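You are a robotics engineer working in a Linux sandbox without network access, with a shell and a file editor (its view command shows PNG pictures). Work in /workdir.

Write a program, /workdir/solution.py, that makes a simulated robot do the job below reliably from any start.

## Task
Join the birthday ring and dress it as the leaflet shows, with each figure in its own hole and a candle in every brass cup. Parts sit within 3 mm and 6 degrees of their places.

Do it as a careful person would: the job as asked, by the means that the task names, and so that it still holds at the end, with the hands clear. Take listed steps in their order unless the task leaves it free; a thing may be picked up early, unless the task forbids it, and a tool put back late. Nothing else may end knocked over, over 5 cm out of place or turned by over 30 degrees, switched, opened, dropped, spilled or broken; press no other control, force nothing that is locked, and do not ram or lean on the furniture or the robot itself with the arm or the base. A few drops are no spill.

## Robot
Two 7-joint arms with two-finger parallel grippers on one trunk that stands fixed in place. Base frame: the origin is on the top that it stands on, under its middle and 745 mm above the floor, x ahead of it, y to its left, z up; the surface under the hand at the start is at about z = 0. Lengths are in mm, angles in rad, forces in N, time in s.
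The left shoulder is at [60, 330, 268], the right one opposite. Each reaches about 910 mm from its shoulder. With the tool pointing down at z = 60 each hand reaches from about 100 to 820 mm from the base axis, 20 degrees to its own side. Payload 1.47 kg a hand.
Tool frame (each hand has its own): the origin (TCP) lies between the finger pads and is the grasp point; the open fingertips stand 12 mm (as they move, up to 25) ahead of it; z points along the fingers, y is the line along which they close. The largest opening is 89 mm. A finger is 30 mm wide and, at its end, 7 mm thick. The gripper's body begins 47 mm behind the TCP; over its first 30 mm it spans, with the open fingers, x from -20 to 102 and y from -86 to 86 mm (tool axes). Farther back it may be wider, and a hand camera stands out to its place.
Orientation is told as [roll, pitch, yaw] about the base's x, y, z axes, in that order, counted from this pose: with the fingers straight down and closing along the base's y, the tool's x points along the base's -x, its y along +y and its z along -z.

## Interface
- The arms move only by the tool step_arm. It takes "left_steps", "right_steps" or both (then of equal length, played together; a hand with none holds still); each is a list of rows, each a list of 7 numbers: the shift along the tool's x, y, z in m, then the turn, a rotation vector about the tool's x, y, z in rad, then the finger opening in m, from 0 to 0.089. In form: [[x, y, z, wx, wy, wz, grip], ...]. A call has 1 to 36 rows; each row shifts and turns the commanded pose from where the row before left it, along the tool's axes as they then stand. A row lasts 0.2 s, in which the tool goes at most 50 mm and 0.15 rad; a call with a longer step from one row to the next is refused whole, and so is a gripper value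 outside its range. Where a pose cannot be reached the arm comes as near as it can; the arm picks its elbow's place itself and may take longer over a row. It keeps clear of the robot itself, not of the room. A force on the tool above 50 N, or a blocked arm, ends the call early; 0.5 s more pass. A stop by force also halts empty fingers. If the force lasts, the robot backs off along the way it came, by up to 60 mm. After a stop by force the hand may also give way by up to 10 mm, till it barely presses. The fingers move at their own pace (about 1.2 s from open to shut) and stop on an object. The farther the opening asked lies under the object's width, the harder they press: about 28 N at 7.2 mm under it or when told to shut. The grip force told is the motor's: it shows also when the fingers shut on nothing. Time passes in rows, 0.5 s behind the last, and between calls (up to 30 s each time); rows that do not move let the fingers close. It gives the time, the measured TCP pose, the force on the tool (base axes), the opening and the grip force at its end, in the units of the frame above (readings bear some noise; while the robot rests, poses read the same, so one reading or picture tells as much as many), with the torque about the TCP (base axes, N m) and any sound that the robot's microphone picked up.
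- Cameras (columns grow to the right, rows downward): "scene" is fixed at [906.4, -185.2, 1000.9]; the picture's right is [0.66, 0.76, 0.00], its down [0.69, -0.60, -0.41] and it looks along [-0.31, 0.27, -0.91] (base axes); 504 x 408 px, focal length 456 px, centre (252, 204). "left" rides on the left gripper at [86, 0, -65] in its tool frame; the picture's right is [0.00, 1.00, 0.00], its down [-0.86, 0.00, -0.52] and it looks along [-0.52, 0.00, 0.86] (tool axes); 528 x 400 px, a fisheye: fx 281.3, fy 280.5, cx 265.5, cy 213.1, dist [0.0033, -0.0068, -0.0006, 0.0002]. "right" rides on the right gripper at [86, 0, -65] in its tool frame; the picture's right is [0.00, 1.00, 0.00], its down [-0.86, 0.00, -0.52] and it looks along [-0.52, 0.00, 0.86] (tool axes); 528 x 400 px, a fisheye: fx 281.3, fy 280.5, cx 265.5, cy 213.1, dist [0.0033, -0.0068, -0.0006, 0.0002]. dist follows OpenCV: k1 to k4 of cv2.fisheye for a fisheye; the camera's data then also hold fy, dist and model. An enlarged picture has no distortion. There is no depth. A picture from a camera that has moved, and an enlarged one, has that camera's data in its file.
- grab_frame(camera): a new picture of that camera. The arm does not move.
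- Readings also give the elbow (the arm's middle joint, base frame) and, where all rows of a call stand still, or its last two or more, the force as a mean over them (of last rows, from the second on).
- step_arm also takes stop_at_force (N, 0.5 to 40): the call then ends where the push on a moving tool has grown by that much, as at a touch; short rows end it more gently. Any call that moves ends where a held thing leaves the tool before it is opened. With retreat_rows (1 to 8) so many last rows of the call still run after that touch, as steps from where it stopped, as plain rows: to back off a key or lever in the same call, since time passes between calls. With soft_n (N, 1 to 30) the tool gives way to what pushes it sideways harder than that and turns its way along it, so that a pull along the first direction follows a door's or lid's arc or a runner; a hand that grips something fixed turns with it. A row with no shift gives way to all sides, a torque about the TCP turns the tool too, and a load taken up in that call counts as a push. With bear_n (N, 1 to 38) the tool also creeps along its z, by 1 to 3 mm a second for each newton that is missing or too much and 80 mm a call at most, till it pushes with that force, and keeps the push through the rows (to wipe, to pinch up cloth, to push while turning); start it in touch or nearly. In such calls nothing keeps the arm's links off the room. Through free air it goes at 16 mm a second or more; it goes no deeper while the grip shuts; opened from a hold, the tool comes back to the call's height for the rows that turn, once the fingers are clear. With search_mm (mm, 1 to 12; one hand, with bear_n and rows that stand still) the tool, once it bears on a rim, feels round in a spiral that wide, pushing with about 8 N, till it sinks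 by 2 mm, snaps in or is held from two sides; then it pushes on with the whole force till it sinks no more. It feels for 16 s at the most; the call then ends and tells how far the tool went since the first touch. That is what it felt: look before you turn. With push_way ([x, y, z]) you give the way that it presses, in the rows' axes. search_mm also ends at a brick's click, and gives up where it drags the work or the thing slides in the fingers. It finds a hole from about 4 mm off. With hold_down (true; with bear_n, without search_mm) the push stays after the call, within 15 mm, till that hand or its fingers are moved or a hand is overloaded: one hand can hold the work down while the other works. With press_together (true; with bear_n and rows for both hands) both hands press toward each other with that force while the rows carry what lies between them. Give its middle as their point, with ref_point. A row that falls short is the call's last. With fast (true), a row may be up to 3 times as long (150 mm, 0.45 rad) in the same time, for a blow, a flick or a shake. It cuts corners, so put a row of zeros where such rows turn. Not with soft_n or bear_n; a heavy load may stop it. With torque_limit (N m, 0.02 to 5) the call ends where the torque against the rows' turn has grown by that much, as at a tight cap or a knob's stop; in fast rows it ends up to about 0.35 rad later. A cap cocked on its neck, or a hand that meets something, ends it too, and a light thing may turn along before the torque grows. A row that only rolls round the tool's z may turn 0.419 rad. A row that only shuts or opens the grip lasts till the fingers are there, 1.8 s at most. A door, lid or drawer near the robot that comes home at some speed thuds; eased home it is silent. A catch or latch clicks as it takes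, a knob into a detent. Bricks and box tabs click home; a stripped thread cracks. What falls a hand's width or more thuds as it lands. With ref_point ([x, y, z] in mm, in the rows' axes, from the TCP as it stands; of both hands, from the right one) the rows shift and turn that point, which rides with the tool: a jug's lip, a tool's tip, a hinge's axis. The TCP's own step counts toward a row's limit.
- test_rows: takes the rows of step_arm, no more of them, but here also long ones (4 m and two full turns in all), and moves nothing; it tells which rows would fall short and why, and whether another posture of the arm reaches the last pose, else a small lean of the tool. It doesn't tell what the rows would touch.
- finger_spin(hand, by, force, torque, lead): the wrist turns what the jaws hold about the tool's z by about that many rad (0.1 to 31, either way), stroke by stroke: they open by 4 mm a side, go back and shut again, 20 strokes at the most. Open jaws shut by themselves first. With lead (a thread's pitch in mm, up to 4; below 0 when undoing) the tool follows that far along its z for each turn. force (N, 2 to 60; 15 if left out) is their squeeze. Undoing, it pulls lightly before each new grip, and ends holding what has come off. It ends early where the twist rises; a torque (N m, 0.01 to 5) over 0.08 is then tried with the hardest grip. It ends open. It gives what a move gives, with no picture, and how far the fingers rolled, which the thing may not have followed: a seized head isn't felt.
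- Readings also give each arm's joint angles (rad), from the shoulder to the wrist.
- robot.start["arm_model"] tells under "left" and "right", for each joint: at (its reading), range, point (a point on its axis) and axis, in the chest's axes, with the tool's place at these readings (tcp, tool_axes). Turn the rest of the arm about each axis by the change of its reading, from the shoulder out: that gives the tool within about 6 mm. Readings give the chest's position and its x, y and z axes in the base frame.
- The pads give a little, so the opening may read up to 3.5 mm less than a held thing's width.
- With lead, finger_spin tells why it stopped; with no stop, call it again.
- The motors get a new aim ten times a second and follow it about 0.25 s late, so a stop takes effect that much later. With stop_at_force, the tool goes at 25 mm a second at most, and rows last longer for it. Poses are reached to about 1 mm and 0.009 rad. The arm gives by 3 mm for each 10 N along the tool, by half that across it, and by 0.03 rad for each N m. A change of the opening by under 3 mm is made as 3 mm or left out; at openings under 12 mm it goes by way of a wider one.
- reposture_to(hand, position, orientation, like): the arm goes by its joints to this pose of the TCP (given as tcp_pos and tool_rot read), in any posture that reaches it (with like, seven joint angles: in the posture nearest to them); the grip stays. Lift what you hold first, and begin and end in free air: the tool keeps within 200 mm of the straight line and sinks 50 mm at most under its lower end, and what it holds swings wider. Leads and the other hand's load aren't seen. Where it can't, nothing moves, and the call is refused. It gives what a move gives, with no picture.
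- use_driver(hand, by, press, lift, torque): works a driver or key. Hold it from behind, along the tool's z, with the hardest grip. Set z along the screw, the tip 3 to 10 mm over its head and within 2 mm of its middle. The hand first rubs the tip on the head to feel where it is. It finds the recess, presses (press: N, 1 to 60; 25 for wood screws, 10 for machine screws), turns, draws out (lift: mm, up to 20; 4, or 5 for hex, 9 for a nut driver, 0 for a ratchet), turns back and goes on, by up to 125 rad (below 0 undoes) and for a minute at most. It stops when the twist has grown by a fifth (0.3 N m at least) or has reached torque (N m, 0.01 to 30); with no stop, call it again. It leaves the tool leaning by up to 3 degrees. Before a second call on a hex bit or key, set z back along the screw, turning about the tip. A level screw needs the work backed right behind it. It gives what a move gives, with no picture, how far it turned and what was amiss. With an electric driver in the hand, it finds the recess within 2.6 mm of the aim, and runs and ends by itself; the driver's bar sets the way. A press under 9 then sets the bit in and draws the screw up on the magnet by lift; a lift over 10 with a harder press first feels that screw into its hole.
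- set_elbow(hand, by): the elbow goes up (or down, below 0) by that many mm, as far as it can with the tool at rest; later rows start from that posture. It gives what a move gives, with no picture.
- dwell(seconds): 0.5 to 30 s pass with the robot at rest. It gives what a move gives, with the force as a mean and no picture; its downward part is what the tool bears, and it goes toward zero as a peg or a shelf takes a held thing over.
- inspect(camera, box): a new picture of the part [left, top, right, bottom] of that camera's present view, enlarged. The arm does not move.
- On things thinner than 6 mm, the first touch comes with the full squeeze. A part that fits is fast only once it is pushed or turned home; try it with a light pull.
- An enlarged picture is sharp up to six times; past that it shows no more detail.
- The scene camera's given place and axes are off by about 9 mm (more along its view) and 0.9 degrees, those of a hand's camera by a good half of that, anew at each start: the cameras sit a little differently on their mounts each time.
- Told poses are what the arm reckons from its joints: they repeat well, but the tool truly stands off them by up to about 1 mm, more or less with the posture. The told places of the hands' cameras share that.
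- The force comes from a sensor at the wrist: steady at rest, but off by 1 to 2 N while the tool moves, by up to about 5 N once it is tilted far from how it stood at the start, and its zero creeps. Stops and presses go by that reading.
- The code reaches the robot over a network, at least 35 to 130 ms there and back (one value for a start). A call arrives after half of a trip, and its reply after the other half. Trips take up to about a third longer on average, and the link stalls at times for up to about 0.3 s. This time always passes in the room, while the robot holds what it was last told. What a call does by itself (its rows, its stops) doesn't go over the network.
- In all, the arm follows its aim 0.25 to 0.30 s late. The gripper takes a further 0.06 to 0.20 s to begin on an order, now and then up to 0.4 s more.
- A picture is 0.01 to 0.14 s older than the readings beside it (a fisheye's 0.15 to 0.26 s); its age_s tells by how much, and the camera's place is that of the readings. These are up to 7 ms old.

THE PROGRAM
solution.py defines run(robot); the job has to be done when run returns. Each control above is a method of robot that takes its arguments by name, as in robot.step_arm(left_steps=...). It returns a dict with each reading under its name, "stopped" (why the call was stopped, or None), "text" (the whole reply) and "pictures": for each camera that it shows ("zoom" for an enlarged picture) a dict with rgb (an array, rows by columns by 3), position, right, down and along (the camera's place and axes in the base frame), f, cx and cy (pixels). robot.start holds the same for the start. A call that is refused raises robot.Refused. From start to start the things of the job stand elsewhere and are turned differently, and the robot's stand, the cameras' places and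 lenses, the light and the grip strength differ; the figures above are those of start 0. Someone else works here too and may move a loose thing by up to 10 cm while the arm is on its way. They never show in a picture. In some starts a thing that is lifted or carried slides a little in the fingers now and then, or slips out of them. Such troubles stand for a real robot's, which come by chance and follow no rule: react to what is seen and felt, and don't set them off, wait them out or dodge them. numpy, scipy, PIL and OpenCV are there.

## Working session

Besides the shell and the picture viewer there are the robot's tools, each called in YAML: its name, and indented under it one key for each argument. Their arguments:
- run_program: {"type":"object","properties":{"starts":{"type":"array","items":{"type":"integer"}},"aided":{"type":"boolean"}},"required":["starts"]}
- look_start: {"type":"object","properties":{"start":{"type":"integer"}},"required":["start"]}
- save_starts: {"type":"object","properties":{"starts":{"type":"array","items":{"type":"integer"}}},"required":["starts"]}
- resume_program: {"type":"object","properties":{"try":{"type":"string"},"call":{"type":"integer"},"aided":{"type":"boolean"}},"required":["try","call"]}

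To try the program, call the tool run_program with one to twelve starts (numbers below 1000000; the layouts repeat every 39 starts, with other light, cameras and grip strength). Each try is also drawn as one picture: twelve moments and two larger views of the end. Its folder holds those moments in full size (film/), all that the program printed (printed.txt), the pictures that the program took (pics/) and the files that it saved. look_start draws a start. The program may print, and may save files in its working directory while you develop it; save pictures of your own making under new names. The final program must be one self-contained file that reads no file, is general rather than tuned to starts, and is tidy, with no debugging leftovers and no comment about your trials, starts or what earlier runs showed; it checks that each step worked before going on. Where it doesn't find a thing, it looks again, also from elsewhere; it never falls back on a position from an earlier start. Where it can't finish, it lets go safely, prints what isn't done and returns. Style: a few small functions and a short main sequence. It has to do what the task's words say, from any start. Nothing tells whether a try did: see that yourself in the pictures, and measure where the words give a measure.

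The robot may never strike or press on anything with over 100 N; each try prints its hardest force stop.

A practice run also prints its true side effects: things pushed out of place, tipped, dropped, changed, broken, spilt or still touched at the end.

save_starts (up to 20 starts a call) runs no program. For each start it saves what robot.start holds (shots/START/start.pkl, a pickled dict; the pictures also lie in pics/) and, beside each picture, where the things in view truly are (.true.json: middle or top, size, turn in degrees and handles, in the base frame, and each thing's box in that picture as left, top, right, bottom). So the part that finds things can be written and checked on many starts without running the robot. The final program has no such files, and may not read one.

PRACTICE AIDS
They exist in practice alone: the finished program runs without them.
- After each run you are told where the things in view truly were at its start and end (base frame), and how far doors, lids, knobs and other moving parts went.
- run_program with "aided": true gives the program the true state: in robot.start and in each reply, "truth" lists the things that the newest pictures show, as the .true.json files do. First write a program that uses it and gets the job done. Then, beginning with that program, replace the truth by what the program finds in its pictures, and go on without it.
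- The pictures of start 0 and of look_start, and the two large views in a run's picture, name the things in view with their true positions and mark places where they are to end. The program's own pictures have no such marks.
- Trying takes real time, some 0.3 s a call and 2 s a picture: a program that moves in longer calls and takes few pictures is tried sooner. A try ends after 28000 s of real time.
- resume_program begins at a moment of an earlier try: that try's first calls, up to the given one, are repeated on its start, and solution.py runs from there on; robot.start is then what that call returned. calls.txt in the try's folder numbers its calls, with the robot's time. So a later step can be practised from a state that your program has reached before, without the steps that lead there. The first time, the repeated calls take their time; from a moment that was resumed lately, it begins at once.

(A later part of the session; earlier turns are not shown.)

View /workdir/runs/032_start409/film.png

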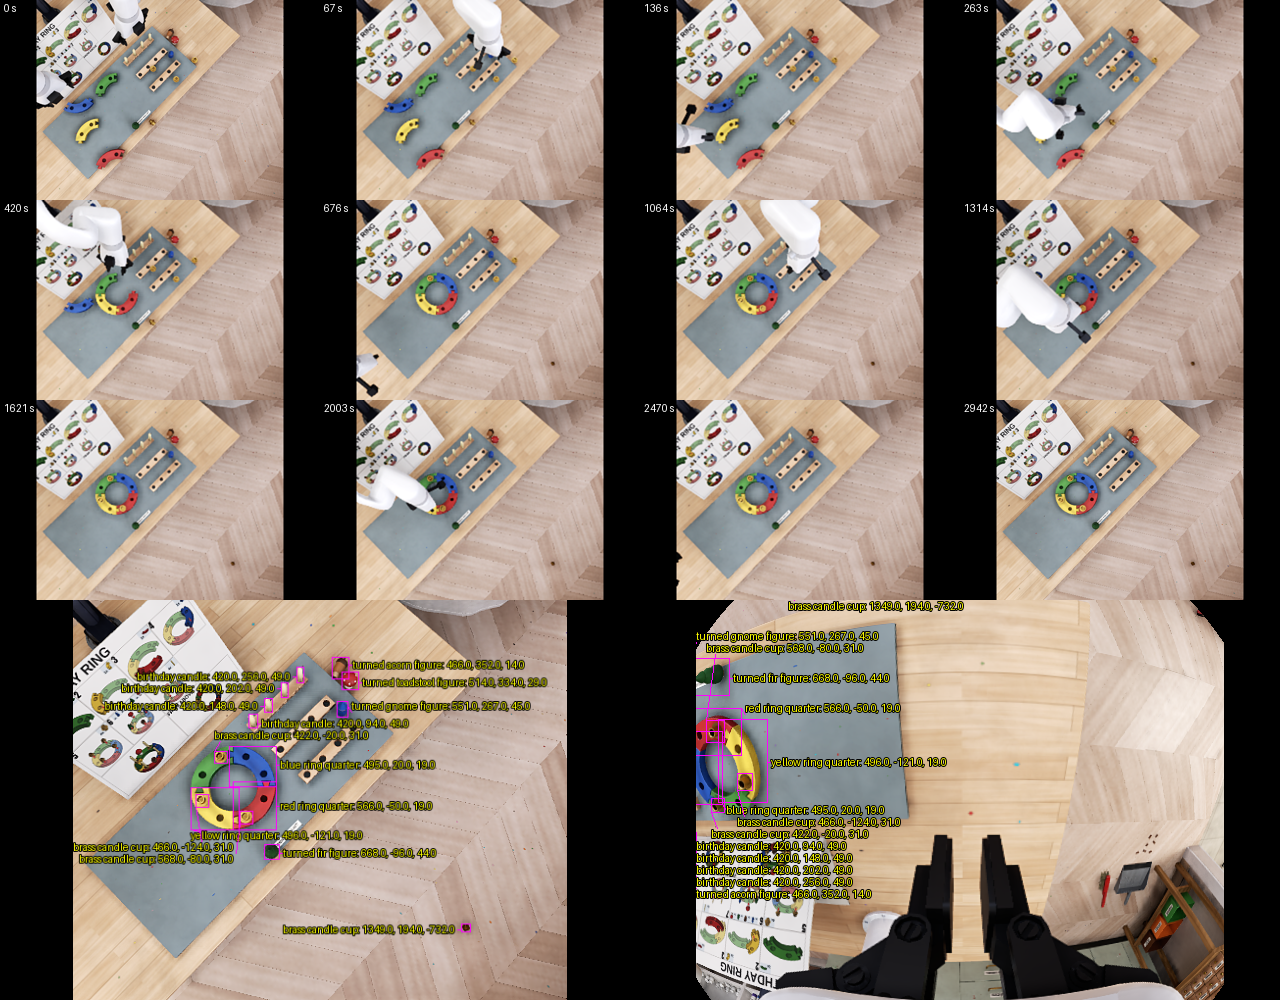

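```bash
cd /workdir; cat solution.py | sed -n 1,480p
```

```text
"""Join the birthday ring and dress it as its leaflet shows.

The hand cameras fit models of the parts to their pictures; a height map made
from those fits keeps the hands clear. Lengths are in mm, poses are 4 x 4
matrices in the base frame, and most helpers also take stacks of poses.
"""
from collections import namedtuple
from contextlib import suppress
from functools import cached_property, lru_cache
from itertools import pairwise, product

import cv2
import numpy as np
from numpy.linalg import inv, norm
from scipy.spatial import ConvexHull
from scipy.spatial.transform import Rotation

rng = np.random.default_rng(0)
UP = np.array([0., 0, 1])


class Setback(Exception):
    """A step did not go as it should have."""


# ---------------------------------------------------------------- geometry

def twist(vector):
    """The pose for a shift (first three numbers) and a rotation vector."""
    vector = np.asarray(vector, float)
    pose = np.zeros(vector.shape[:-1] + (4, 4))
    turns = Rotation.from_rotvec(vector[..., 3:].reshape(-1, 3)).as_matrix()
    pose[..., :3, :3] = turns.reshape(vector.shape[:-1] + (3, 3))
    pose[..., :3, 3] = vector[..., :3]
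    pose[..., 3, 3] = 1
    return pose


def untwist(pose):
    turns = Rotation.from_matrix(pose[..., :3, :3].reshape(-1, 3, 3)).as_rotvec()
    return np.concatenate([pose[..., :3, 3], turns.reshape(pose.shape[:-2] + (3,))], -1)


def shift(x=0, y=0, z=0):
    return twist(np.stack(np.broadcast_arrays(x, y, z, 0, 0, 0), -1))


def turn(x=0, y=0, z=0):
    """A turn about one axis, in degrees."""
    return twist(np.radians(np.stack(np.broadcast_arrays(0, 0, 0, x, y, z), -1)))


def apply(pose, points):
    return points @ pose[..., :3, :3].swapaxes(-1, -2) + pose[..., None, :3, 3]


def unit(vector):
    return vector / (norm(vector, axis=-1, keepdims=True) + 1e-9)


def swing(old, new):
    """The twist that turns one direction into another by the shortest way."""
    axis = np.cross(old, new)
    angle = np.arctan2(norm(axis, axis=-1), (old * new).sum(-1))
    return np.concatenate([0 * axis, unit(axis) * angle[..., None]], -1)


def tilt(pose):
    """Degrees between the pose's z axis and the vertical."""
    return np.degrees(np.arccos(np.clip(pose[..., 2, 2], -1, 1)))


def heading(pose):
    """Degrees by which the pose is turned about z."""
    return np.degrees(np.arctan2(-pose[..., 0, 1], pose[..., 1, 1]))


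def grid(*axes):
    return np.array(list(product(*axes)), float)


def circle(radius, z, count=32):
    angle = np.arange(count) * 2 * np.pi / count
    return np.c_[radius * np.cos(angle), radius * np.sin(angle), np.full(count, z)]


# ------------------------------------------------------------------ the kit

class Shape:
    """A body made of convex pieces, each a paint and its corner points.

    rims are the edges of its holes. Each of its holds is a frame, whose y axis
    is the line along which the fingers close, the width there and how much it is disliked.
    """

    def __init__(self, pieces, rims=(), holds=(), is_round=False):
        self.pieces, self.rims, self.holds, self.is_round = pieces, rims, holds, is_round
        self.corners = np.vstack([corners for _, corners in pieces])
        self.breaks = np.cumsum([len(corners) for _, corners in pieces])[:-1]
        self.middle = (self.corners.min(0) + self.corners.max(0)) / 2
        self.radius = norm(self.corners - self.middle, axis=1).max()
        painted = [piece for piece in pieces if piece[0] not in ("wood", "stem")]
        self.paints = {paint for paint, _ in painted}
        self.cloud = scatter([corners for _, corners in painted], 160 if self.radius < 100 else 2400)

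    def moved(self, pose):
        return Shape([(paint, apply(pose, corners)) for paint, corners in self.pieces],
                     [apply(pose, rim) for rim in self.rims])

    @cached_property
    def rests(self):
        """The poses in which it stays put on a level surface, the upright one first."""
        tipped = turn(y=np.arange(-1, 170 if self.is_round else 2)) @ shift(*-self.middle)
        heights = -apply(tipped, self.corners)[..., 2].min(1)
        return [shift(z=heights[i]) @ tipped[i] for i in range(1, len(tipped) - 1)
                if heights[i] == heights[max(i - 12, 0):i + 13].min()]


def scatter(pieces, count):
    """Points spread evenly over convex pieces, just under their surface."""
    hulls = [ConvexHull(corners) for corners in pieces]
    faces = np.vstack([hull.points[hull.simplices] - .7 * hull.equations[:, None, :3] for hull in hulls])
    areas = norm(np.cross(faces[:, 1] - faces[:, 0], faces[:, 2] - faces[:, 0]), axis=1)
    chosen = np.searchsorted(areas.cumsum(), (np.arange(count) + .5) * areas.sum() / count)
    return np.einsum("nk,nkd->nd", rng.dirichlet([1] * 3, count), faces[chosen])


def turned(holds, *sections, rims=()):
    """A round part from (height, width, dislike) holds and (paint, height, radius, height, radius, ...) sections."""
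    pieces = [(paint, np.vstack([circle(r, z) for z, r in np.reshape(profile, (-1, 2))]))
              for paint, *profile in sections]
    return Shape(pieces, rims, [(shift(z=z), *hold) for z, *hold in holds], is_round=True)


def quarter(paint):
    """A ring quarter; its origin is under the middle of its arc, x points outward."""
    def spot(radius, angle, along=0):
        return apply(turn(z=angle), np.array([[radius, along, 0.]]))[0, :2] - [RING_RADIUS, 0]

    def prism(outline, chamfer=1.2):
        return np.array([[*corner, z] for corner in outline for z in (chamfer, 20 - chamfer)])

    angles = np.linspace(-33, 45, 14)
    pieces = [np.vstack([prism([spot(r, t) for r in (58, 100) for t in (a, (a + b) / 2, b)]),
                         prism([spot(r, t) for r in (59.2, 98.8) for t in (a, min(b, 44))], 0)])
              for a, b in zip(angles, angles[1:])]
    inner, outer = spot(69.1, -45, 12.3), spot(88.9, -45, 12.3)
    pieces += [prism([spot(73, 45), spot(85, 45), spot(88.4, 45, 12), spot(69.6, 45, 12)]),
               prism([spot(58, -45), spot(72.8, -45), inner, spot(58, -33)]),
               prism([spot(85.2, -45), outer] + [spot(100, t) for t in (-45, -41, -37, -33)]),
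               prism([spot(58, -33), inner, outer, spot(100, -33)])]
    rims = [apply(around(angle), circle(8.25, 18.8, 24)) for angle in (-22.5, 22.5)]
    holds = [(around(angle) @ shift(-1, 0, 12) @ turn(z=side), 44, abs(angle) / 40 + hides_socket)
             for angle in (0, -12, 12) for side, hides_socket in ((90, 0), (-90, 1))]
    return Shape([(paint, corners) for corners in pieces], rims, holds)


def around(angle, slack=0):
    """From a quarter's origin, so many degrees on round the ring; slack in the joints widens the ring."""
    return shift(-RING_RADIUS - slack) @ turn(z=angle) @ shift(RING_RADIUS + slack)


RING_RADIUS, SLACK, SITE = 79, .3, 110
BOARD_TOP, RACK_TOP, TALLEST = 9, 23, 88
LEAFLET_LEAN = turn(y=-27)
PEG = (0, 7, 1, 8, 12, 8)
SHAPES = {
    "board": Shape([("grey", grid((-155, 155), (-370, 370), (0, BOARD_TOP)))]
                   + [("wood", grid((x - half, x + half), (129, 321), (BOARD_TOP, RACK_TOP)))
                      for x, half in ((-105, 14), (-15, 16), (75, 16))]),
    "leaflet": Shape([("paper", apply(LEAFLET_LEAN, grid((-2, 0), (y, y + 70), (low, high))))
                      for y in range(-210, 210, 70)
                      for low, high in pairwise(np.linspace(0, 297 ** .6, 12) ** (1 / .6))]),
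    **{paint: quarter(paint) for paint in ("green", "yellow", "red", "blue")},
    "toadstool": turned([(43, 37, 0)], ("wood", *PEG), ("stem", 12, 11.2, 15, 11, 38, 8.6),
                        ("red", 38, 18.4, 43.5, 18.8, 48.5, 16.8, 53.6, 12.7, 56.6, 5.8, 58, 1)),
    "fir": turned([(17, 33.3, 0), (36.3, 27.4, .7), (52.5, 19.4, 2)],
                  ("wood", *PEG), ("green", 12, 16.6, 20.8, 16.7, 35, 9),
                  ("green", 34.6, 13.7, 38, 13.7, 51.5, 6.5), ("green", 51.2, 9.7, 53.8, 9.7, 70, 1)),
    "gnome": turned([(22, 25, 0), (49, 22.4, 2)], ("wood", *PEG), ("blue", 12, 12.6, 25.8, 12.6, 39, 7.3),
                    ("wood", 39, 7.4, 42.3, 10, 49, 10), ("blue", 49, 11.2, 72, .8)),
    "acorn": turned([(40, 30, 0)], ("wood", *PEG), ("brown", 12, 10, 18, 13.3, 37, 14.1),
                    ("brown", 36.3, 15.2, 43.1, 15.2, 49, 11, 51.5, 2), ("brown", 51, 2.2, 59, 1.9)),
    "cup": turned([(22, 19.5, 0), (14, 29.5, 2)], ("brass", *PEG), ("brass", 12, 12.7, 14.3, 14.9),
                  ("brass", 14.5, 9.5, 28.5, 9.8), rims=[circle(7.7, 28.5, 24)]),
    "candle": turned([(56, 12, 0)], ("wax", 0, 6.2, 70.5, 6.25, 79, 1)),
}
QUARTERS = ("green", "yellow", "red", "blue")
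FIGURES = ("toadstool", "fir", "acorn", "gnome")

# The leaflet's steps in their order: what goes where, counted from which quarter, and how deep.
Place = namedtuple("Place", "kind quarter offset depth")
PLACES = ([Place(kind, quarter, around(90, SLACK), 20) for quarter, kind in pairwise(QUARTERS)]
          + [Place("cup", quarter, around(-22.5) @ shift(z=8), 12) for quarter in QUARTERS]
          + [Place(kind, quarter, around(22.5) @ shift(z=8), 12) for quarter, kind in zip(QUARTERS, FIGURES)]
          + [Place("candle", quarter, around(-22.5) @ shift(z=22), 14.5) for quarter in QUARTERS])


class Thing:
    """A thing on the table. It has no pose while it is missing or in a hand."""

    def __init__(self, kind, shape=None):
        self.kind, self.shape = kind, shape or SHAPES[kind]
        self.pose = self.place = self.taken_at = self.held_at = None
        self.detours = 0

    def __str__(self):
        return f"{self.kind} quarter" if self.kind in QUARTERS else self.kind

    @property
    def middle(self):
        return apply(self.pose, self.shape.middle[None])[0]

    @property
    def points(self):
        return apply(self.pose, self.shape.corners)


# ------------------------------------------------------- the hand and the arm

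DOWN = turn(y=180)
CAMERA = shift(86.3, 0, -64.8) @ turn(y=-31.13) @ turn(z=90)
OPEN = 89
HOME = np.array([.5, .1, -.9, 1.65, .07, 1.4, -.4])


def fingertip(gap):
    """How far the fingertips stand ahead of the TCP at this opening."""
    return 25 - (gap / 2 - 7) ** 2 / 108


def finger_boxes(gap):
    """Pads, backs and links of both fingers, as x, y and z ranges in the tool frame."""
    sizes = [(16, 7, 0, 40), (8, 14, 8, 46), (14, 20, 38, 56), (9, 35, 50, 68), (9, 48, 60, 90)]
    tip = fingertip(gap)
    return [((-half, half), sorted((side * gap / 2, side * (gap / 2 + thick))), (tip - back, tip - front))
            for half, thick, front, back in sizes for side in (-1, 1)]


BODY_BOXES = [((-25, 25), (-52, 52), (-85, -47)), ((-38, 38), (-52, 52), (-150, -85)),
              ((-38, 38), (-38, 38), (-290, -150)), ((-56, -33), (-17, 17), (-122, -82)),
              ((73, 103), (-14, 14), (-86, -55)), ((37, 90), (-10, 10), (-130, -75))]


@lru_cache(None)
def hand_points(gap, margin):
    """Points on the hand's surface, grown by a margin (by half of it at the fingertips)."""
    points = []
    for box, extra in [(box, 0) for box in finger_boxes(gap)] + [(box, 3) for box in BODY_BOXES]:
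        low, high = np.transpose(box) + [[-margin - extra], [margin + extra]]
        high[2] = min(high[2], fingertip(gap) + margin / 2)
        step = 6 if high[2] > 0 else 18 if high[2] < -120 else 11
        block = grid(*[np.linspace(a, b, int((b - a) / step) + 2) for a, b in zip(low, high)])
        points.append(block[((block == low) | (block == high)).any(1)])
    return np.vstack(points)


class Heights:
    """The height of whatever stands on the table, in cells of 1 mm."""
    CORNER = np.array([-100, -800])

    def __init__(self, things, floor=0):
        self.top = np.full((1600, 1100), floor, np.float32)
        pieces = [apply(thing.pose, corners) for thing in things for _, corners in thing.shape.pieces]
        for corners in sorted(pieces, key=lambda corners: corners[:, 2].max()):
            outline = cv2.convexHull(np.rint(corners[:, :2] - self.CORNER).astype(np.int32))
            cv2.fillConvexPoly(self.top, outline, max(corners[:, 2].max(), floor))
        self.top = cv2.dilate(self.top, np.ones((3, 3), np.uint8))

    def cells(self, points):
        cell = np.rint(points[..., :2] - self.CORNER).astype(int)
        return cell[..., 1].clip(0, 1599), cell[..., 0].clip(0, 1099)

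    def under(self, points):
        return self.top[self.cells(points)]

    def room(self, points):
        """How far the bare board, or the bare table, stretches around each point."""
        bare = (self.top == cv2.erode(self.top, None)) & (self.top < BOARD_TOP + 1)
        return cv2.distanceTransform(np.uint8(bare), cv2.DIST_L2, 3)[self.cells(points)]

    def clearance(self, points, floor=0):
        """The least height of each set of points over what stands under them, or over a raised floor."""
        return (points[..., 2] - np.maximum(self.under(points), floor)).min(-1)


def raised(tool, height):
    """The tool pose drawn up, in the plane between the fingers."""
    up = unit(UP - tool[2, 1] * tool[:3, 1])
    return shift(*up * height / up[2]) @ tool


def sweep(start, goals, long_way, steps):
    """Straight paths to the goals, on which the tool rolls the short or the long way round."""
    share = np.linspace(0, 1, steps + 1)[:, None, None]
    swings = swing(start[:3, 2], goals[:, :3, 2])
    rolls = heading(inv(twist(swings) @ start) @ goals)
    rolls -= long_way * np.copysign(360, rolls)
    paths = twist(share * swings) @ start @ turn(z=share[..., 0] * rolls)
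    paths[..., :3, 3] = start[:3, 3] + share * (goals[:, :3, 3] - start[:3, 3])
    return paths


class Arm:
    """One arm: its readings, its kinematics and its moves."""

    def __init__(self, robot, side):
        self.robot, self.side = robot, side
        self.reading = robot.start
        self.lens = robot.start["pictures"][side]
        self.mount = np.eye(4)
        self.grey = None
        self.grip = OPEN
        self.load = None
        self.leaflet_edge = np.zeros((1, 3))
        model = robot.start["arm_model"][side]
        chest = np.array(robot.start["chest position"])
        self.zero, self.limits = np.array(model["at"]), np.array(model["range"])
        self.pivots, self.axes = np.array(model["point"]) + chest, unit(np.array(model["axis"]))
        self.tool = shift(*(model["tcp"] + chest))
        self.tool[:3, :3] = Rotation.from_matrix(np.transpose(model["tool_axes"])).as_matrix()
        self.home = self.chain(HOME[None])[0][0]

    def read(self, name):
        return np.array(self.reading[f"{self.side}_{name}"])

    @property
    def joints(self):
        return self.read("joint angles")

    @property
    def pose(self):
        turned_by = Rotation.from_euler("xyz", self.read("tool_rot")).as_rotvec()
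        return twist([*self.read("tcp_pos"), *turned_by]) @ DOWN

    def chain(self, joints):
        """Tool poses, joint places and joint axes for rows of joint angles."""
        links = twist(np.pad((joints - self.zero)[..., None] * self.axes, ((0, 0), (0, 0), (3, 0))))
        links[..., :3, 3] = self.pivots - np.einsum("njab,jb->nja", links[..., :3, :3], self.pivots)
        for i in range(1, 7):
            links[:, i] = links[:, i - 1] @ links[:, i]
        pivots = np.einsum("njab,jb->nja", links[..., :3, :3], self.pivots) + links[..., :3, 3]
        return links[:, 6] @ self.tool, pivots, np.einsum("njab,jb->nja", links[..., :3, :3], self.axes)

    def follow(self, paths, joints, margin=0):
        """Foresee how the joints follow the paths: their effort (inf if they can't) and their places."""
        joints = np.tile(joints, (paths.shape[1], 1))
        effort, places = np.zeros(len(joints)), []
        low, high = (self.limits + [.06, -.06]).T
        low[[0, 3]] = -.2, .45  # keeps the shoulder's housing turned back, and the elbow bent
        for poses in [*paths, paths[-1]]:
            tool, pivots, axes = self.chain(joints)
            error = np.c_[(poses - tool)[:, :3, 3] / 300, untwist(poses @ inv(tool))[:, 3:]]
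            jacobian = np.concatenate([np.cross(axes, tool[:, None, :3, 3] - pivots) / 300, axes], 2)
            square = jacobian.swapaxes(1, 2) @ jacobian + 1e-4 * np.eye(6)
            step = (jacobian @ np.linalg.solve(square, error[..., None]))[..., 0].clip(-.5, .5)
            joints = joints + step
            beyond = (joints < low) & (step < 0) | (joints > high) & (step > 0)
            stuck = (beyond & (abs(step) > .01)).any(1) | (np.linalg.det(square) < .15)
            housing = pivots[:, 0] + 62 * axes[:, 1] + 55 * unit(pivots[:, 2] - pivots[:, 0])
            stuck |= norm(housing[:, None] - self.leaflet_edge, axis=2).min(1) < 66
            effort += np.where(stuck, np.inf, abs(step).max(1))
            places.append(pivots)
        cramped = ((joints < low + margin) | (joints > high - margin)).any(1)
        return np.where(cramped | (norm(error, axis=1) > .03), np.inf, effort), np.array(places)

    def efforts(self, goals, heights, joints):
        """The effort to get from these joint angles to each goal, the short way round and the long way."""
        paths = sweep(self.chain(joints[None])[0][0], np.r_[goals, goals], np.repeat([0, 1], len(goals)), 24)
        effort, places = self.follow(paths, joints, margin=.2 if self.load else .3)
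        return np.where(heights.clearance(link_points(places[-1])) < 0, np.inf, effort).reshape(2, -1)

    def may_reach(self, goals):
        """Whether the goals, and the room for hovering over them, lie in the arm's own part of the room."""
        wrists = apply(goals, np.array([[0, 0, -247.]]))[..., 0, :] - self.pivots[0]
        above = wrists + np.maximum(160 - goals[..., 2, 3:], 0) * UP
        inward = -np.sign(self.pivots[0, 1]) * np.array([wrists[..., 1], goals[..., 1, 3] - self.pivots[0, 1]])
        excess = [norm(above, axis=-1) - 705, 230 - norm(wrists[..., :2], axis=-1), inward.max(0) - 580]
        at_hand = norm((goals - self.pose)[..., :3, 3], axis=-1) < 50
        return np.max(excess, 0) < (10 + 15 * at_hand if self.load else 0)

    def bulk(self):
        """Points a little outside the hand and its load, in the tool frame."""
        points = [hand_points(int(max(self.read("finger_gap"), self.grip)), 10)]
        if self.load:
            held = apply(self.load.held_at, self.load.shape.corners)
            points += [held + 10 * step for step in np.r_[np.eye(3), -np.eye(3)]]
        return np.vstack(points)

    def note(self, reading):
        """Take in the reply to a move and make sure of the load; tells why the move stopped, if it did."""
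        gap, self.reading = self.read("finger_gap"), reading
        dropped = "left the tool" in str(reading["stopped"]) or self.read("finger_gap") < 3
        if self.load and (dropped or self.read("finger_gap") < gap - 4):
            part, self.load = self.load, None if dropped else self.load
            raise Setback(f"the {part} has slipped")
        if "blocked" in str(reading["stopped"]):
            raise Setback(f"the {self.side} arm is blocked")
        return reading["stopped"]

    def step(self, rows, **guard):
        return self.note(self.robot.step_arm(**{f"{self.side}_steps": rows}, **guard))

    def move(self, way, pace=40, **guard):
        """Go through the poses in straight lines, `pace` mm a row; tells why it stopped, if it did."""
        aims = []
        for here, there in zip([self.pose, *way], way):
            change = untwist(inv(here) @ there)
            count = int(max(norm(change[:3]) / pace, norm(change[3:]) / .125)) + 1
            aims += list(here @ twist(np.linspace(0, 1, count + 1)[1:, None] * change))
        for first in range(0, len(aims), 36):
            poses = np.array([self.pose, *aims[first:first + 36]])
            steps = untwist(inv(poses[:-1]) @ poses[1:]) * [.001, .001, .001, 1, 1, 1]
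            stopped = self.step([[*step, self.grip / 1000] for step in steps.tolist()], **guard)
            miss = untwist(inv(self.pose) @ poses[-1])
            if stopped or norm(miss[:3]) > 6 or norm(miss[3:]) > .024:
                return stopped or "it fell short"
        return None

    def hold_still(self):
        self.step([[0, 0, 0, 0, 0, 0, self.grip / 1000]])

    def set_grip(self, gap):
        self.grip = float(min(gap, OPEN))
        self.hold_still()

    def route(self, hover, goal, heights, margin):
        """A way up as far as needed, across, and down to `hover`, if the arm can follow one and go on to the goal."""
        start = self.pose
        paths = sweep(start, np.array([hover, hover]), np.arange(2), 96)
        links = link_points(self.follow(paths, self.joints)[1][1:].reshape(-1, 7, 3))
        lack = np.maximum(10 - heights.clearance(apply(paths, self.bulk()), floor=0 if self.load else TALLEST),
                          -heights.clearance(links).reshape(-1, 2))
        paths[..., 2, 3] = np.maximum(paths[..., 2, 3], (paths[..., 2, 3] + lack).max(0))
        whole = np.r_[np.linspace(start, paths[0], 5), paths[::2], np.linspace(paths[-1], goal, 8)]
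        efforts, places = self.follow(whole, self.joints, margin)
        efforts[heights.clearance(link_points(places[-1])) < -10] = np.inf
        if efforts.min() == np.inf:
            return None
        path = paths[:, efforts.argmin()]
        rows = (norm(untwist(inv(path[0]) @ path[1]).reshape(2, 3), axis=1) / [40, .12]).max() * 96
        rise, *across = path[np.rint(np.linspace(0, 96, int(rows) + 2)).astype(int)]
        return [rise] * (1 + (rise[2, 3] > start[2, 3] + 5)) + across + [across[-1], hover]

    def travel(self, hover, goal, heights):
        """Go and hover over the goal, by way of home if the arm would be cramped there otherwise."""
        way = self.route(hover, goal, heights, margin=.12)
        if not way:
            self.rest(heights)
            way = self.route(hover, goal, heights, margin=0)
        stopped = self.move(way, pace=15 if self.load else 43) if way else "there is no way"
        if stopped:
            raise Setback(f"the {self.side} hand did not get there: {stopped}")

    def rest(self, heights):
        """Go home by the joints, in short stages; rise first where a stage would pass too low."""
        for _ in range(12):
            joints = self.joints
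            if norm((self.pose - self.home)[:3, 3]) < 30 and abs(HOME - joints).max() < .3:
                return
            stages = np.ceil(abs((HOME - joints) / [.8, .8, .8, .8, .8, .8, 2]).max())
            way = np.linspace(joints, joints + (HOME - joints) / stages, 12)
            path = self.chain(way)[0]
            lack = 10 - heights.clearance(apply(path, self.bulk()), floor=TALLEST).min()
            if lack > 0:
                self.move([shift(z=lack + 15) @ self.pose])
                continue
            angles = Rotation.from_matrix((path[-1] @ DOWN)[:3, :3]).as_euler("xyz")
            try:
                self.note(self.robot.reposture_to(hand=self.side, position=path[-1, :3, 3].tolist(),
                                                  orientation=angles.tolist(), like=way[-1].tolist()))
            except self.robot.Refused:
                self.move(path)


def link_points(pivots):
    """Points on the underside of upper arm, forearm and wrist."""
    share = np.linspace(0, 1, 9)[:, None]
    lines = [pivots[:, None, a] * (1 - share) + pivots[:, None, b] * share for a, b in ((1, 3), (3, 5))]
    underside = np.r_[circle(55, -10, 8), circle(35, -48, 6), [[0, 0, -58]]]
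```

```bash
cd /workdir; cat solution.py | sed -n 480,820p
```

```text
    underside = np.r_[circle(55, -10, 8), circle(35, -48, 6), [[0, 0, -58]]]
    return (np.concatenate(lines, 1)[:, 2:, None] + underside).reshape(len(pivots), -1, 3)


# ------------------------------------------------------------------ pictures

# A colour is log(R / G), log(G * G / (R * B)) and log brightness, less the board's grey.
# Each paint has one or more shades, each with its mean and its spread.
SHADES = [
    ("grey", (0, 0, -.02), (.03, .03, .2)),
    ("paper", (.11, -.06, .36), (.03, .03, .16)),
    ("wood", (.33, -.04, -.4), (.07, .04, .46)),
    ("wood", (.25, -.02, .15), (.03, .03, .15)),
    ("wood", (.21, -.03, .32), (.03, .03, .15)),
    ("wax", (.26, .13, -.22), (.07, .09, .3)),
    ("wax", (.16, .13, .2), (.03, .04, .17)),
    ("green", (-.63, 1.3, -1.44), (.1, .17, .37)),
    ("green", (-.41, 1.03, -.31), (.07, .16, .24)),
    ("blue", (-.54, -.2, -1.14), (.1, .07, .34)),
    ("blue", (-.34, -.21, -.4), (.14, .05, .31)),
    ("red", (1.42, -1.36, -1.19), (.15, .15, .53)),
    ("red", (1.05, -1.03, -.4), (.12, .12, .22)),
    ("yellow", (.29, .89, -.95), (.05, .21, .41)),
    ("yellow", (.18, .51, .19), (.04, .14, .19)),
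    ("brass", (.52, .58, -1.15), (.1, .15, .34)),
    ("brass", (.33, .36, -.37), (.09, .12, .39)),
    ("brass", (.2, .38, .15), (.04, .08, .3)),
    ("brown", (.59, -.11, -1.44), (.08, .09, .28)),
    ("brown", (.38, -.18, -.82), (.06, .04, .25)),
    ("black", (.16, -.08, -1.85), (.08, .07, .33)),
]
PALETTE_LOW, PALETTE_STEP, PALETTE_SIZE = np.float32([-1.1, -2, -2.7]), np.float32([.02, .02, .12]), (160, 200, 30)


@lru_cache(None)
def palette():
    """For each paint, a table of how likely each colour is to be that paint."""
    colours, odds = PALETTE_LOW + PALETTE_STEP * np.indices(PALETTE_SIZE, np.float32).reshape(3, -1).T, {}
    for paint, mean, spread in SHADES:
        distance = (((colours - np.float32(mean)) / np.float32(spread)) ** 2).sum(1)
        odds[paint] = odds.get(paint, 0) + (1 + distance / 8) ** -5.5 / np.float32(np.prod(spread))
    total = sum(odds.values()) + np.float32(1e-3)
    return {paint: share / total for paint, share in odds.items()}


def project(lens, camera, points):
    """Pixels of points, for a pinhole or a fisheye camera."""
    local = (points - camera[:3, 3]) @ camera[:3, :3]
    if "dist" in lens:
        off_axis = np.hypot(local[..., 0], local[..., 1]) + 1e-9
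        angle = np.arctan2(off_axis, local[..., 2])
        scale = angle * (1 + angle ** 2 * np.polyval(lens["dist"][::-1], angle ** 2)) / off_axis
    else:
        scale = 1 / np.maximum(local[..., 2], 10)
    focal, centre = [lens["f"], lens.get("fy", lens["f"])], [lens["cx"] - .5, lens["cy"] - .5]
    return local[..., :2] * scale[..., None] * focal + centre


def sample(image, pixels, outside=0.):
    """The image at rows and columns of pixel places."""
    return cv2.remap(image, pixels.astype(np.float32), None, cv2.INTER_LINEAR, borderValue=[outside] * 3)


def fill(size, outlines, values, ground=0):
    """An image of the convex hulls of pixel sets, each filled with its value, the highest on top."""
    image = np.full(size, ground, np.float32)
    for i in np.argsort(values):
        cv2.fillConvexPoly(image, cv2.convexHull(np.int32(16 * outlines[i] + .5)), float(values[i]), shift=4)
    return image


def log_colour(rgb, haze):
    red, green, blue = np.log(cv2.GaussianBlur(np.float32(rgb), (0, 0), .7) + haze).transpose(2, 0, 1)
    return np.dstack([red - green, 2 * green - red - blue, (red + green + blue) / 3])


class View:
    """A picture from a hand camera."""

    def __init__(self, picture, arm):
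        self.lens, self.arm = picture, arm
        self.told = shift(*picture["position"])
        self.told[:3, :3] = Rotation.from_matrix(np.c_[picture["right"], picture["down"], picture["along"]]).as_matrix()
        self.tool, self.gap, self.load = arm.pose, arm.read("finger_gap"), arm.load
        self.colour, self.tone = log_colour(picture["rgb"], 8), log_colour(picture["rgb"], 60)
        self.size = self.colour.shape[:2]

    @property
    def camera(self):
        return self.told @ self.arm.mount

    @cached_property
    def shades(self):
        """Each pixel's place in the palette."""
        cells = (self.colour - self.arm.grey - PALETTE_LOW) / PALETTE_STEP
        return np.ravel_multi_index(np.int32(cells + .5).transpose(2, 0, 1), PALETTE_SIZE, mode="clip")

    def pixels(self, points):
        return project(self.lens, self.camera, points)

    def faces(self, thing):
        return (thing.middle - self.camera[:3, 3]) @ self.camera[:3, 2] > 0

    def shows(self, point):
        pixel = self.pixels(point)
        return (pixel > 5).all() and (pixel < np.array(self.size[::-1]) - 5).all()

    def scale(self, point):
        """Pixels to the mm at this point."""
        return self.lens["f"] / norm(self.camera[:3, 3] - point, axis=-1)

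    def pieces(self, shape, pose):
        return np.split(self.pixels(apply(pose, shape.corners)), shape.breaks)


class Sight:
    """What one view shows of a thing, with the fingers and the other things allowed for."""
    UNSEEN = .4

    def __init__(self, view, thing, others):
        self.view, self.shape = view, thing.shape
        outlines, tops = [], []
        for other in filter(view.faces, others):
            for (paint, corners), outline in zip(other.shape.pieces, view.pieces(other.shape, other.pose)):
                outlines.append(outline)
                tops.append(999 if paint in self.shape.paints else apply(other.pose, corners)[:, 2].max())
        if thing is not view.load:
            outlines += [view.pixels(apply(view.tool, grid(*box))) for box in finger_boxes(view.gap) + BODY_BOXES[:1]]
            outlines += view.pieces(view.load.shape, view.tool @ view.load.held_at) if view.load else []
        self.cover = fill(view.size, outlines, tops + [999] * (len(outlines) - len(tops)), ground=-99)
        self.paint = sum(palette()[paint][view.shades] for paint in self.shape.paints)
        hidden = np.float32(self.UNSEEN) * (self.cover > RACK_TOP + 1)
        self.evidence = np.where(self.cover > 900, hidden, np.maximum(self.paint, hidden))

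    def backing(self, poses):
        """For each pose, how much of its own paint the thing would cover, less how much of others."""
        points = apply(poses, self.shape.cloud)
        pixels, scales = self.view.pixels(points), self.view.scale(points)
        gains = sample(self.evidence, pixels, self.UNSEEN) - self.UNSEEN
        if not self.shape.is_round:
            return (gains * scales ** 2).mean(1)
        spread = (pixels - pixels.mean(1, keepdims=True)) / scales[..., None]
        return gains.mean(1) * np.sqrt(abs(np.linalg.det(spread.swapaxes(1, 2) @ spread)))

    def outline(self, pose, spacing):
        """Points on the thing's visible edges, the way outward there, and the paint they bound (or "hole")."""
        shape, view = self.shape, self.view
        pieces = view.pieces(shape, pose)
        loops = [(paint, corners[cv2.convexHull(np.float32(pixels), returnPoints=False)[:, 0]])
                 for (paint, corners), pixels in zip(shape.pieces, pieces)]
        if unit((view.camera - pose)[:3, 3]) @ pose[:3, 2] > .4:
            loops += [("hole", rim[::-1]) for rim in shape.rims]
        starts = apply(pose, np.vstack([loop for _, loop in loops]))
        ends = apply(pose, np.vstack([np.r_[loop[1:], loop[:1]] for _, loop in loops]))
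        lengths = norm(ends - starts, axis=1) + 1e-9
        marks = np.arange(0, lengths.sum() - 1e-6, spacing)
        edge = np.searchsorted(lengths.cumsum(), marks)
        points = ends[edge] + (starts - ends)[edge] * ((lengths.cumsum()[edge] - marks) / lengths[edge])[:, None]
        outward = unit(view.pixels(ends) - view.pixels(starts))[edge] @ [[0, -1], [1, 0]]
        beside = view.pixels(points) + np.array([-2, 2.2])[:, None, None] * outward
        inside = sample(fill(view.size, pieces, [1] * len(pieces)), beside)[1] > .5
        paints = np.repeat([paint for paint, _ in loops], [len(loop) for _, loop in loops])[edge]
        keep = (sample(self.cover, beside, 999).max(0) < points[:, 2] + 1.5) & ((paints == "hole") | ~inside)
        return points[keep], outward[keep], paints[keep]

    def edges(self, pose, reach):
        """Match the outline to edges within `reach` mm: points, normals, pixels found and their weights."""
        scale = self.view.scale(apply(pose, self.shape.middle[None])[0])
        points, outward, paints = self.outline(pose, max(self.shape.radius / 40, 1.5 / scale))
        if len(points) < 8:
            return None
        pixels, reach = self.view.pixels(points), max(reach * scale, 1.5)
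        offsets = np.arange(-np.ceil(reach) - 1.5, np.ceil(reach) + 1.6, .5)
        lines = pixels[:, None] + offsets[:, None] * outward[:, None]
        tone, paint = sample(self.view.tone, lines), sample(self.paint, lines - outward[:, None])
        rise = (tone[:, 4:] - tone[:, :-4]) * [1, .7, .5]
        painted, on_rim = np.isin(paints, list(self.shape.paints)), paints == "hole"
        strength = norm(rise, axis=2) * np.where(painted[:, None], .4 + .6 * paint[:, :-4], 1)
        strength[on_rim] = np.maximum(rise[on_rim, :, 2], 0)
        offsets, rows = offsets[2:-2], np.arange(len(points))
        best = (strength * np.exp(-.5 * (offsets / reach) ** 2)).argmax(1).clip(1, len(offsets) - 2)
        before, peak, after = strength[rows, best - 1], strength[rows, best], strength[rows, best + 1]
        found = offsets[best] + (.25 * (before - after) / np.minimum(before - 2 * peak + after, -1e-6)).clip(-.5, .5)
        return points, outward / scale, pixels + found[:, None] * outward, (peak / .05).clip(0, 1) ** 2


def fit(sights, pose, frame, leeway, reaches=(4, 3, 2, 1.3, .8), mount_leeway=()):
    """Move the pose till its outlines lie on the edges in the pictures; gives it and how well they do.

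    leeway is how freely it may shift and turn in `frame`. With mount_leeway the
    camera's seat on its hand is fitted, too.
    """
    arm, leeway = sights[0].view.arm, np.r_[leeway, mount_leeway]
    mount, change, fitted, support = arm.mount, np.zeros(len(leeway)), pose, 0

    def misses(change, matches):
        moved = frame @ twist(change[:6]) @ inv(frame) @ pose @ inv(fitted)
        if mount_leeway:
            arm.mount = mount @ twist(change[6:])
        return np.concatenate([((view.pixels(apply(moved, points)) - found) * normals).sum(1)
                               for view, (points, normals, found, _) in matches])

    for reach in reaches:
        matches = [(sight.view, match) for sight in sights if (match := sight.edges(fitted, reach))]
        if not matches:
            return pose, 0
        weights, miss = np.concatenate([match[3] for _, match in matches]), misses(change, matches)
        slope = np.array([(misses(change + nudge, matches) - miss) * 1e4 for nudge in np.eye(len(change)) * 1e-4])
        step = np.zeros(len(change))
        for _ in range(3):
            weighted = slope * weights / (1 + ((miss + step @ slope) * 3 / reach) ** 2)
            step = -np.linalg.solve(weighted @ slope.T + np.diag(leeway ** -2.), weighted @ miss + change / leeway ** 2)
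        change = change + step
        blur = np.concatenate([np.hypot(.35, .6 * norm(match[1], axis=1)) for _, match in matches])
        support = np.mean(weights * np.exp(-.5 * (misses(change, matches) / blur) ** 2))
        fitted = frame @ twist(change[:6]) @ inv(frame) @ pose
    return fitted, support


def plausible(shape, poses):
    """Whether a thing in these poses is neither sunk into the table nor afloat."""
    lowest = (poses[..., 2, :3] @ shape.corners.T).min(-1) + poses[..., 2, 3]
    return (lowest > -5) & (lowest < 50)


def climb(sights, poses, leeway):
    """Jog the most promising poses till their paint is best backed; the best come first."""
    def backing(poses):
        return np.where(plausible(sights[0].shape, poses), sum(sight.backing(poses) for sight in sights), -1e9)

    poses = poses[np.argsort(-backing(poses))[:30]]
    for size in np.geomspace(1, .15, 16):
        frames = centred(sights[0].shape, poses)
        jogs = twist(rng.normal(size=(8, len(poses), 6)) * leeway * size)
        tries = np.r_[poses[None], frames @ jogs @ inv(frames) @ poses]
        scores = backing(tries.reshape(-1, 4, 4)).reshape(9, -1)
        poses = tries[scores.argmax(0), np.arange(len(poses))]
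    return poses[np.argsort(-scores.max(0))]


# ------------------------------------------------------------ finding things

FLAT = np.array([1, 1, 1e-3, 1e-5, 1e-5, .02])
LIKELY, GOOD, SURE = .35, .55, .68


def centred(shape, poses):
    """Upright frames at the middles of a shape in these poses."""
    return shift(*np.moveaxis(apply(poses, shape.middle[None])[..., 0, :], -1, 0))


def quality(sights, pose, support):
    """How sure it is that the thing is there: its edges fit and its paint shows; 0 to 1."""
    shown = [0] * 10
    for sight in sights:
        points = apply(pose, sight.shape.cloud)
        pixels = sight.view.pixels(points)[None]
        shown += list(sample(sight.paint, pixels)[sample(sight.cover, pixels, 999) < points[:, 2]])
    return np.sqrt(support * min(1.3 * np.mean(shown), 1))


def refine(sights, pose):
    """Fit a part freely, but take it as standing straight where it nearly does."""
    shape = sights[0].shape
    sights = [sight for sight in sights if sight.view.shows(centred(shape, pose)[:3, 3])]
    if not sights:
        return pose, 0
    pose, support = fit(sights, pose, centred(shape, pose), [3, 3, 3, .15, .15, .15], (5, 4, 3, 2, 1.3, .8))
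    if tilt(pose) < 100 / shape.radius:
        frame = centred(shape, pose)
        straight = frame @ twist(swing(pose[:3, 2], UP)) @ inv(frame) @ pose
        straight, as_good = fit(sights, straight, frame, [2, 2, 2, 1e-5, 1e-5, .05], (1.3, .8))
        if as_good > .95 * support:
            pose, support = straight, as_good
    return pose, quality(sights, pose, support) * plausible(shape, pose) * (.8 if tilt(pose) > 150 else 1)


def search_near(sights, spot, spread):
    """The best fit of a part about this spot, however it may stand or lie."""
    shape, count = sights[0].shape, 1200
    sights = [sight for sight in sights if sight.view.shows(spot)]
    if len(sights) < 2:
        return None, 0
    guesses = []
    for steepest, turning in ((0, [0, 0, 1]), (135 if shape.is_round else 30, [1, 1, 1])):
        around_z, lean, spin = rng.uniform(0, [360, steepest, 360], (count, 3)).T
        poses = (shift(*rng.normal(spot, spread, (count, 3)).T) @ turn(z=around_z) @ turn(y=lean) @ turn(z=spin)
                 @ shift(*-rng.choice(shape.cloud, count).T))
        for pose in climb(sights, poses, np.r_[5, 5, 5, np.multiply(turning, 8 / shape.radius)]):
            axes = [2] if shape.is_round else [0, 2]
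            if len(guesses) < 2 + steepest / 30 and all(norm((pose - old)[:3, axes]) > .3 for old in guesses):
                guesses.append(pose)
    best = surest(refine(sights, pose) for pose in guesses)
    middle = best[0] @ shift(*shape.middle)
    jogs = [turn(x=180), *twist(rng.normal(size=(3, 6)) * [2, 2, 2, .1, .1, .1])]
    return surest([best] + [refine(sights, middle @ jog @ shift(*-shape.middle)) for jog in jogs])


def surest(finds):
    return max(finds, key=lambda found: found[1])


def search(sights, board, leaflet):
    """Fits of a part at the likeliest spots all over the table, the surest first."""
    def printed(points):
        x, y, _ = apply(inv(leaflet @ LEAFLET_LEAN), points).T
        return (x < 5) & (abs(y) < 210)

    spots = apply(board, grid(range(-300, 260, 5), range(-520, 520, 5), (13, 26, 48)))
    evidence = sum(sample(cv2.blur(sight.evidence, (5, 5)), sight.view.pixels(spots).reshape(112, -1, 2),
                          Sight.UNSEEN) for sight in sights).ravel() * ~printed(spots)
    finds = []
    for _ in range(7):
        spot = spots[evidence.argmax()]
        evidence[norm((spots - spot)[:, :2], axis=1) < 25] = 0
        nearest = sorted((sight for sight in sights if sight.view.shows(spot)),
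                         key=lambda sight: -sight.view.scale(spot))
        pose, sureness = search_near(nearest[:5], spot, 4)
        if sureness > LIKELY and not printed(apply(pose, sights[0].shape.middle[None])):
            finds.append((pose, sureness))
            if sureness > SURE:
                break
    return sorted(finds, key=lambda found: -found[1])


def search_flat(sights, poses):
    """The best fit of something large that stands flat on the table."""
    pose = climb(sights, poses, 2 * FLAT * [8, 8, 1, 1, 1, 1])[0]
    pose, support = fit(sights, pose, centred(sights[0].shape, pose), 10 * FLAT, (16, 16, 10, 10, 6, 4, 3))
    if quality(sights, pose, support) < .2:
        raise Setback("the board, the leaflet or the ring cannot be made out")
    return pose


# ----------------------------------------------------------------- the table

def viewpoint(arm, target, distance, earlier, heights):
    """A pose from which the arm's camera sees the target from a new side, if there is one."""
    yaw, lean, off = grid(np.arange(0, 360, 30) + rng.uniform(0, 30), (-20, 0, 20), (8, 18, 28)).T
    poses = (shift(*target) @ turn(z=yaw) @ turn(y=-lean) @ DOWN @ shift(*-CAMERA[:3, 3])
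             @ turn(y=-off) @ shift(z=-distance) @ turn(y=off))
```

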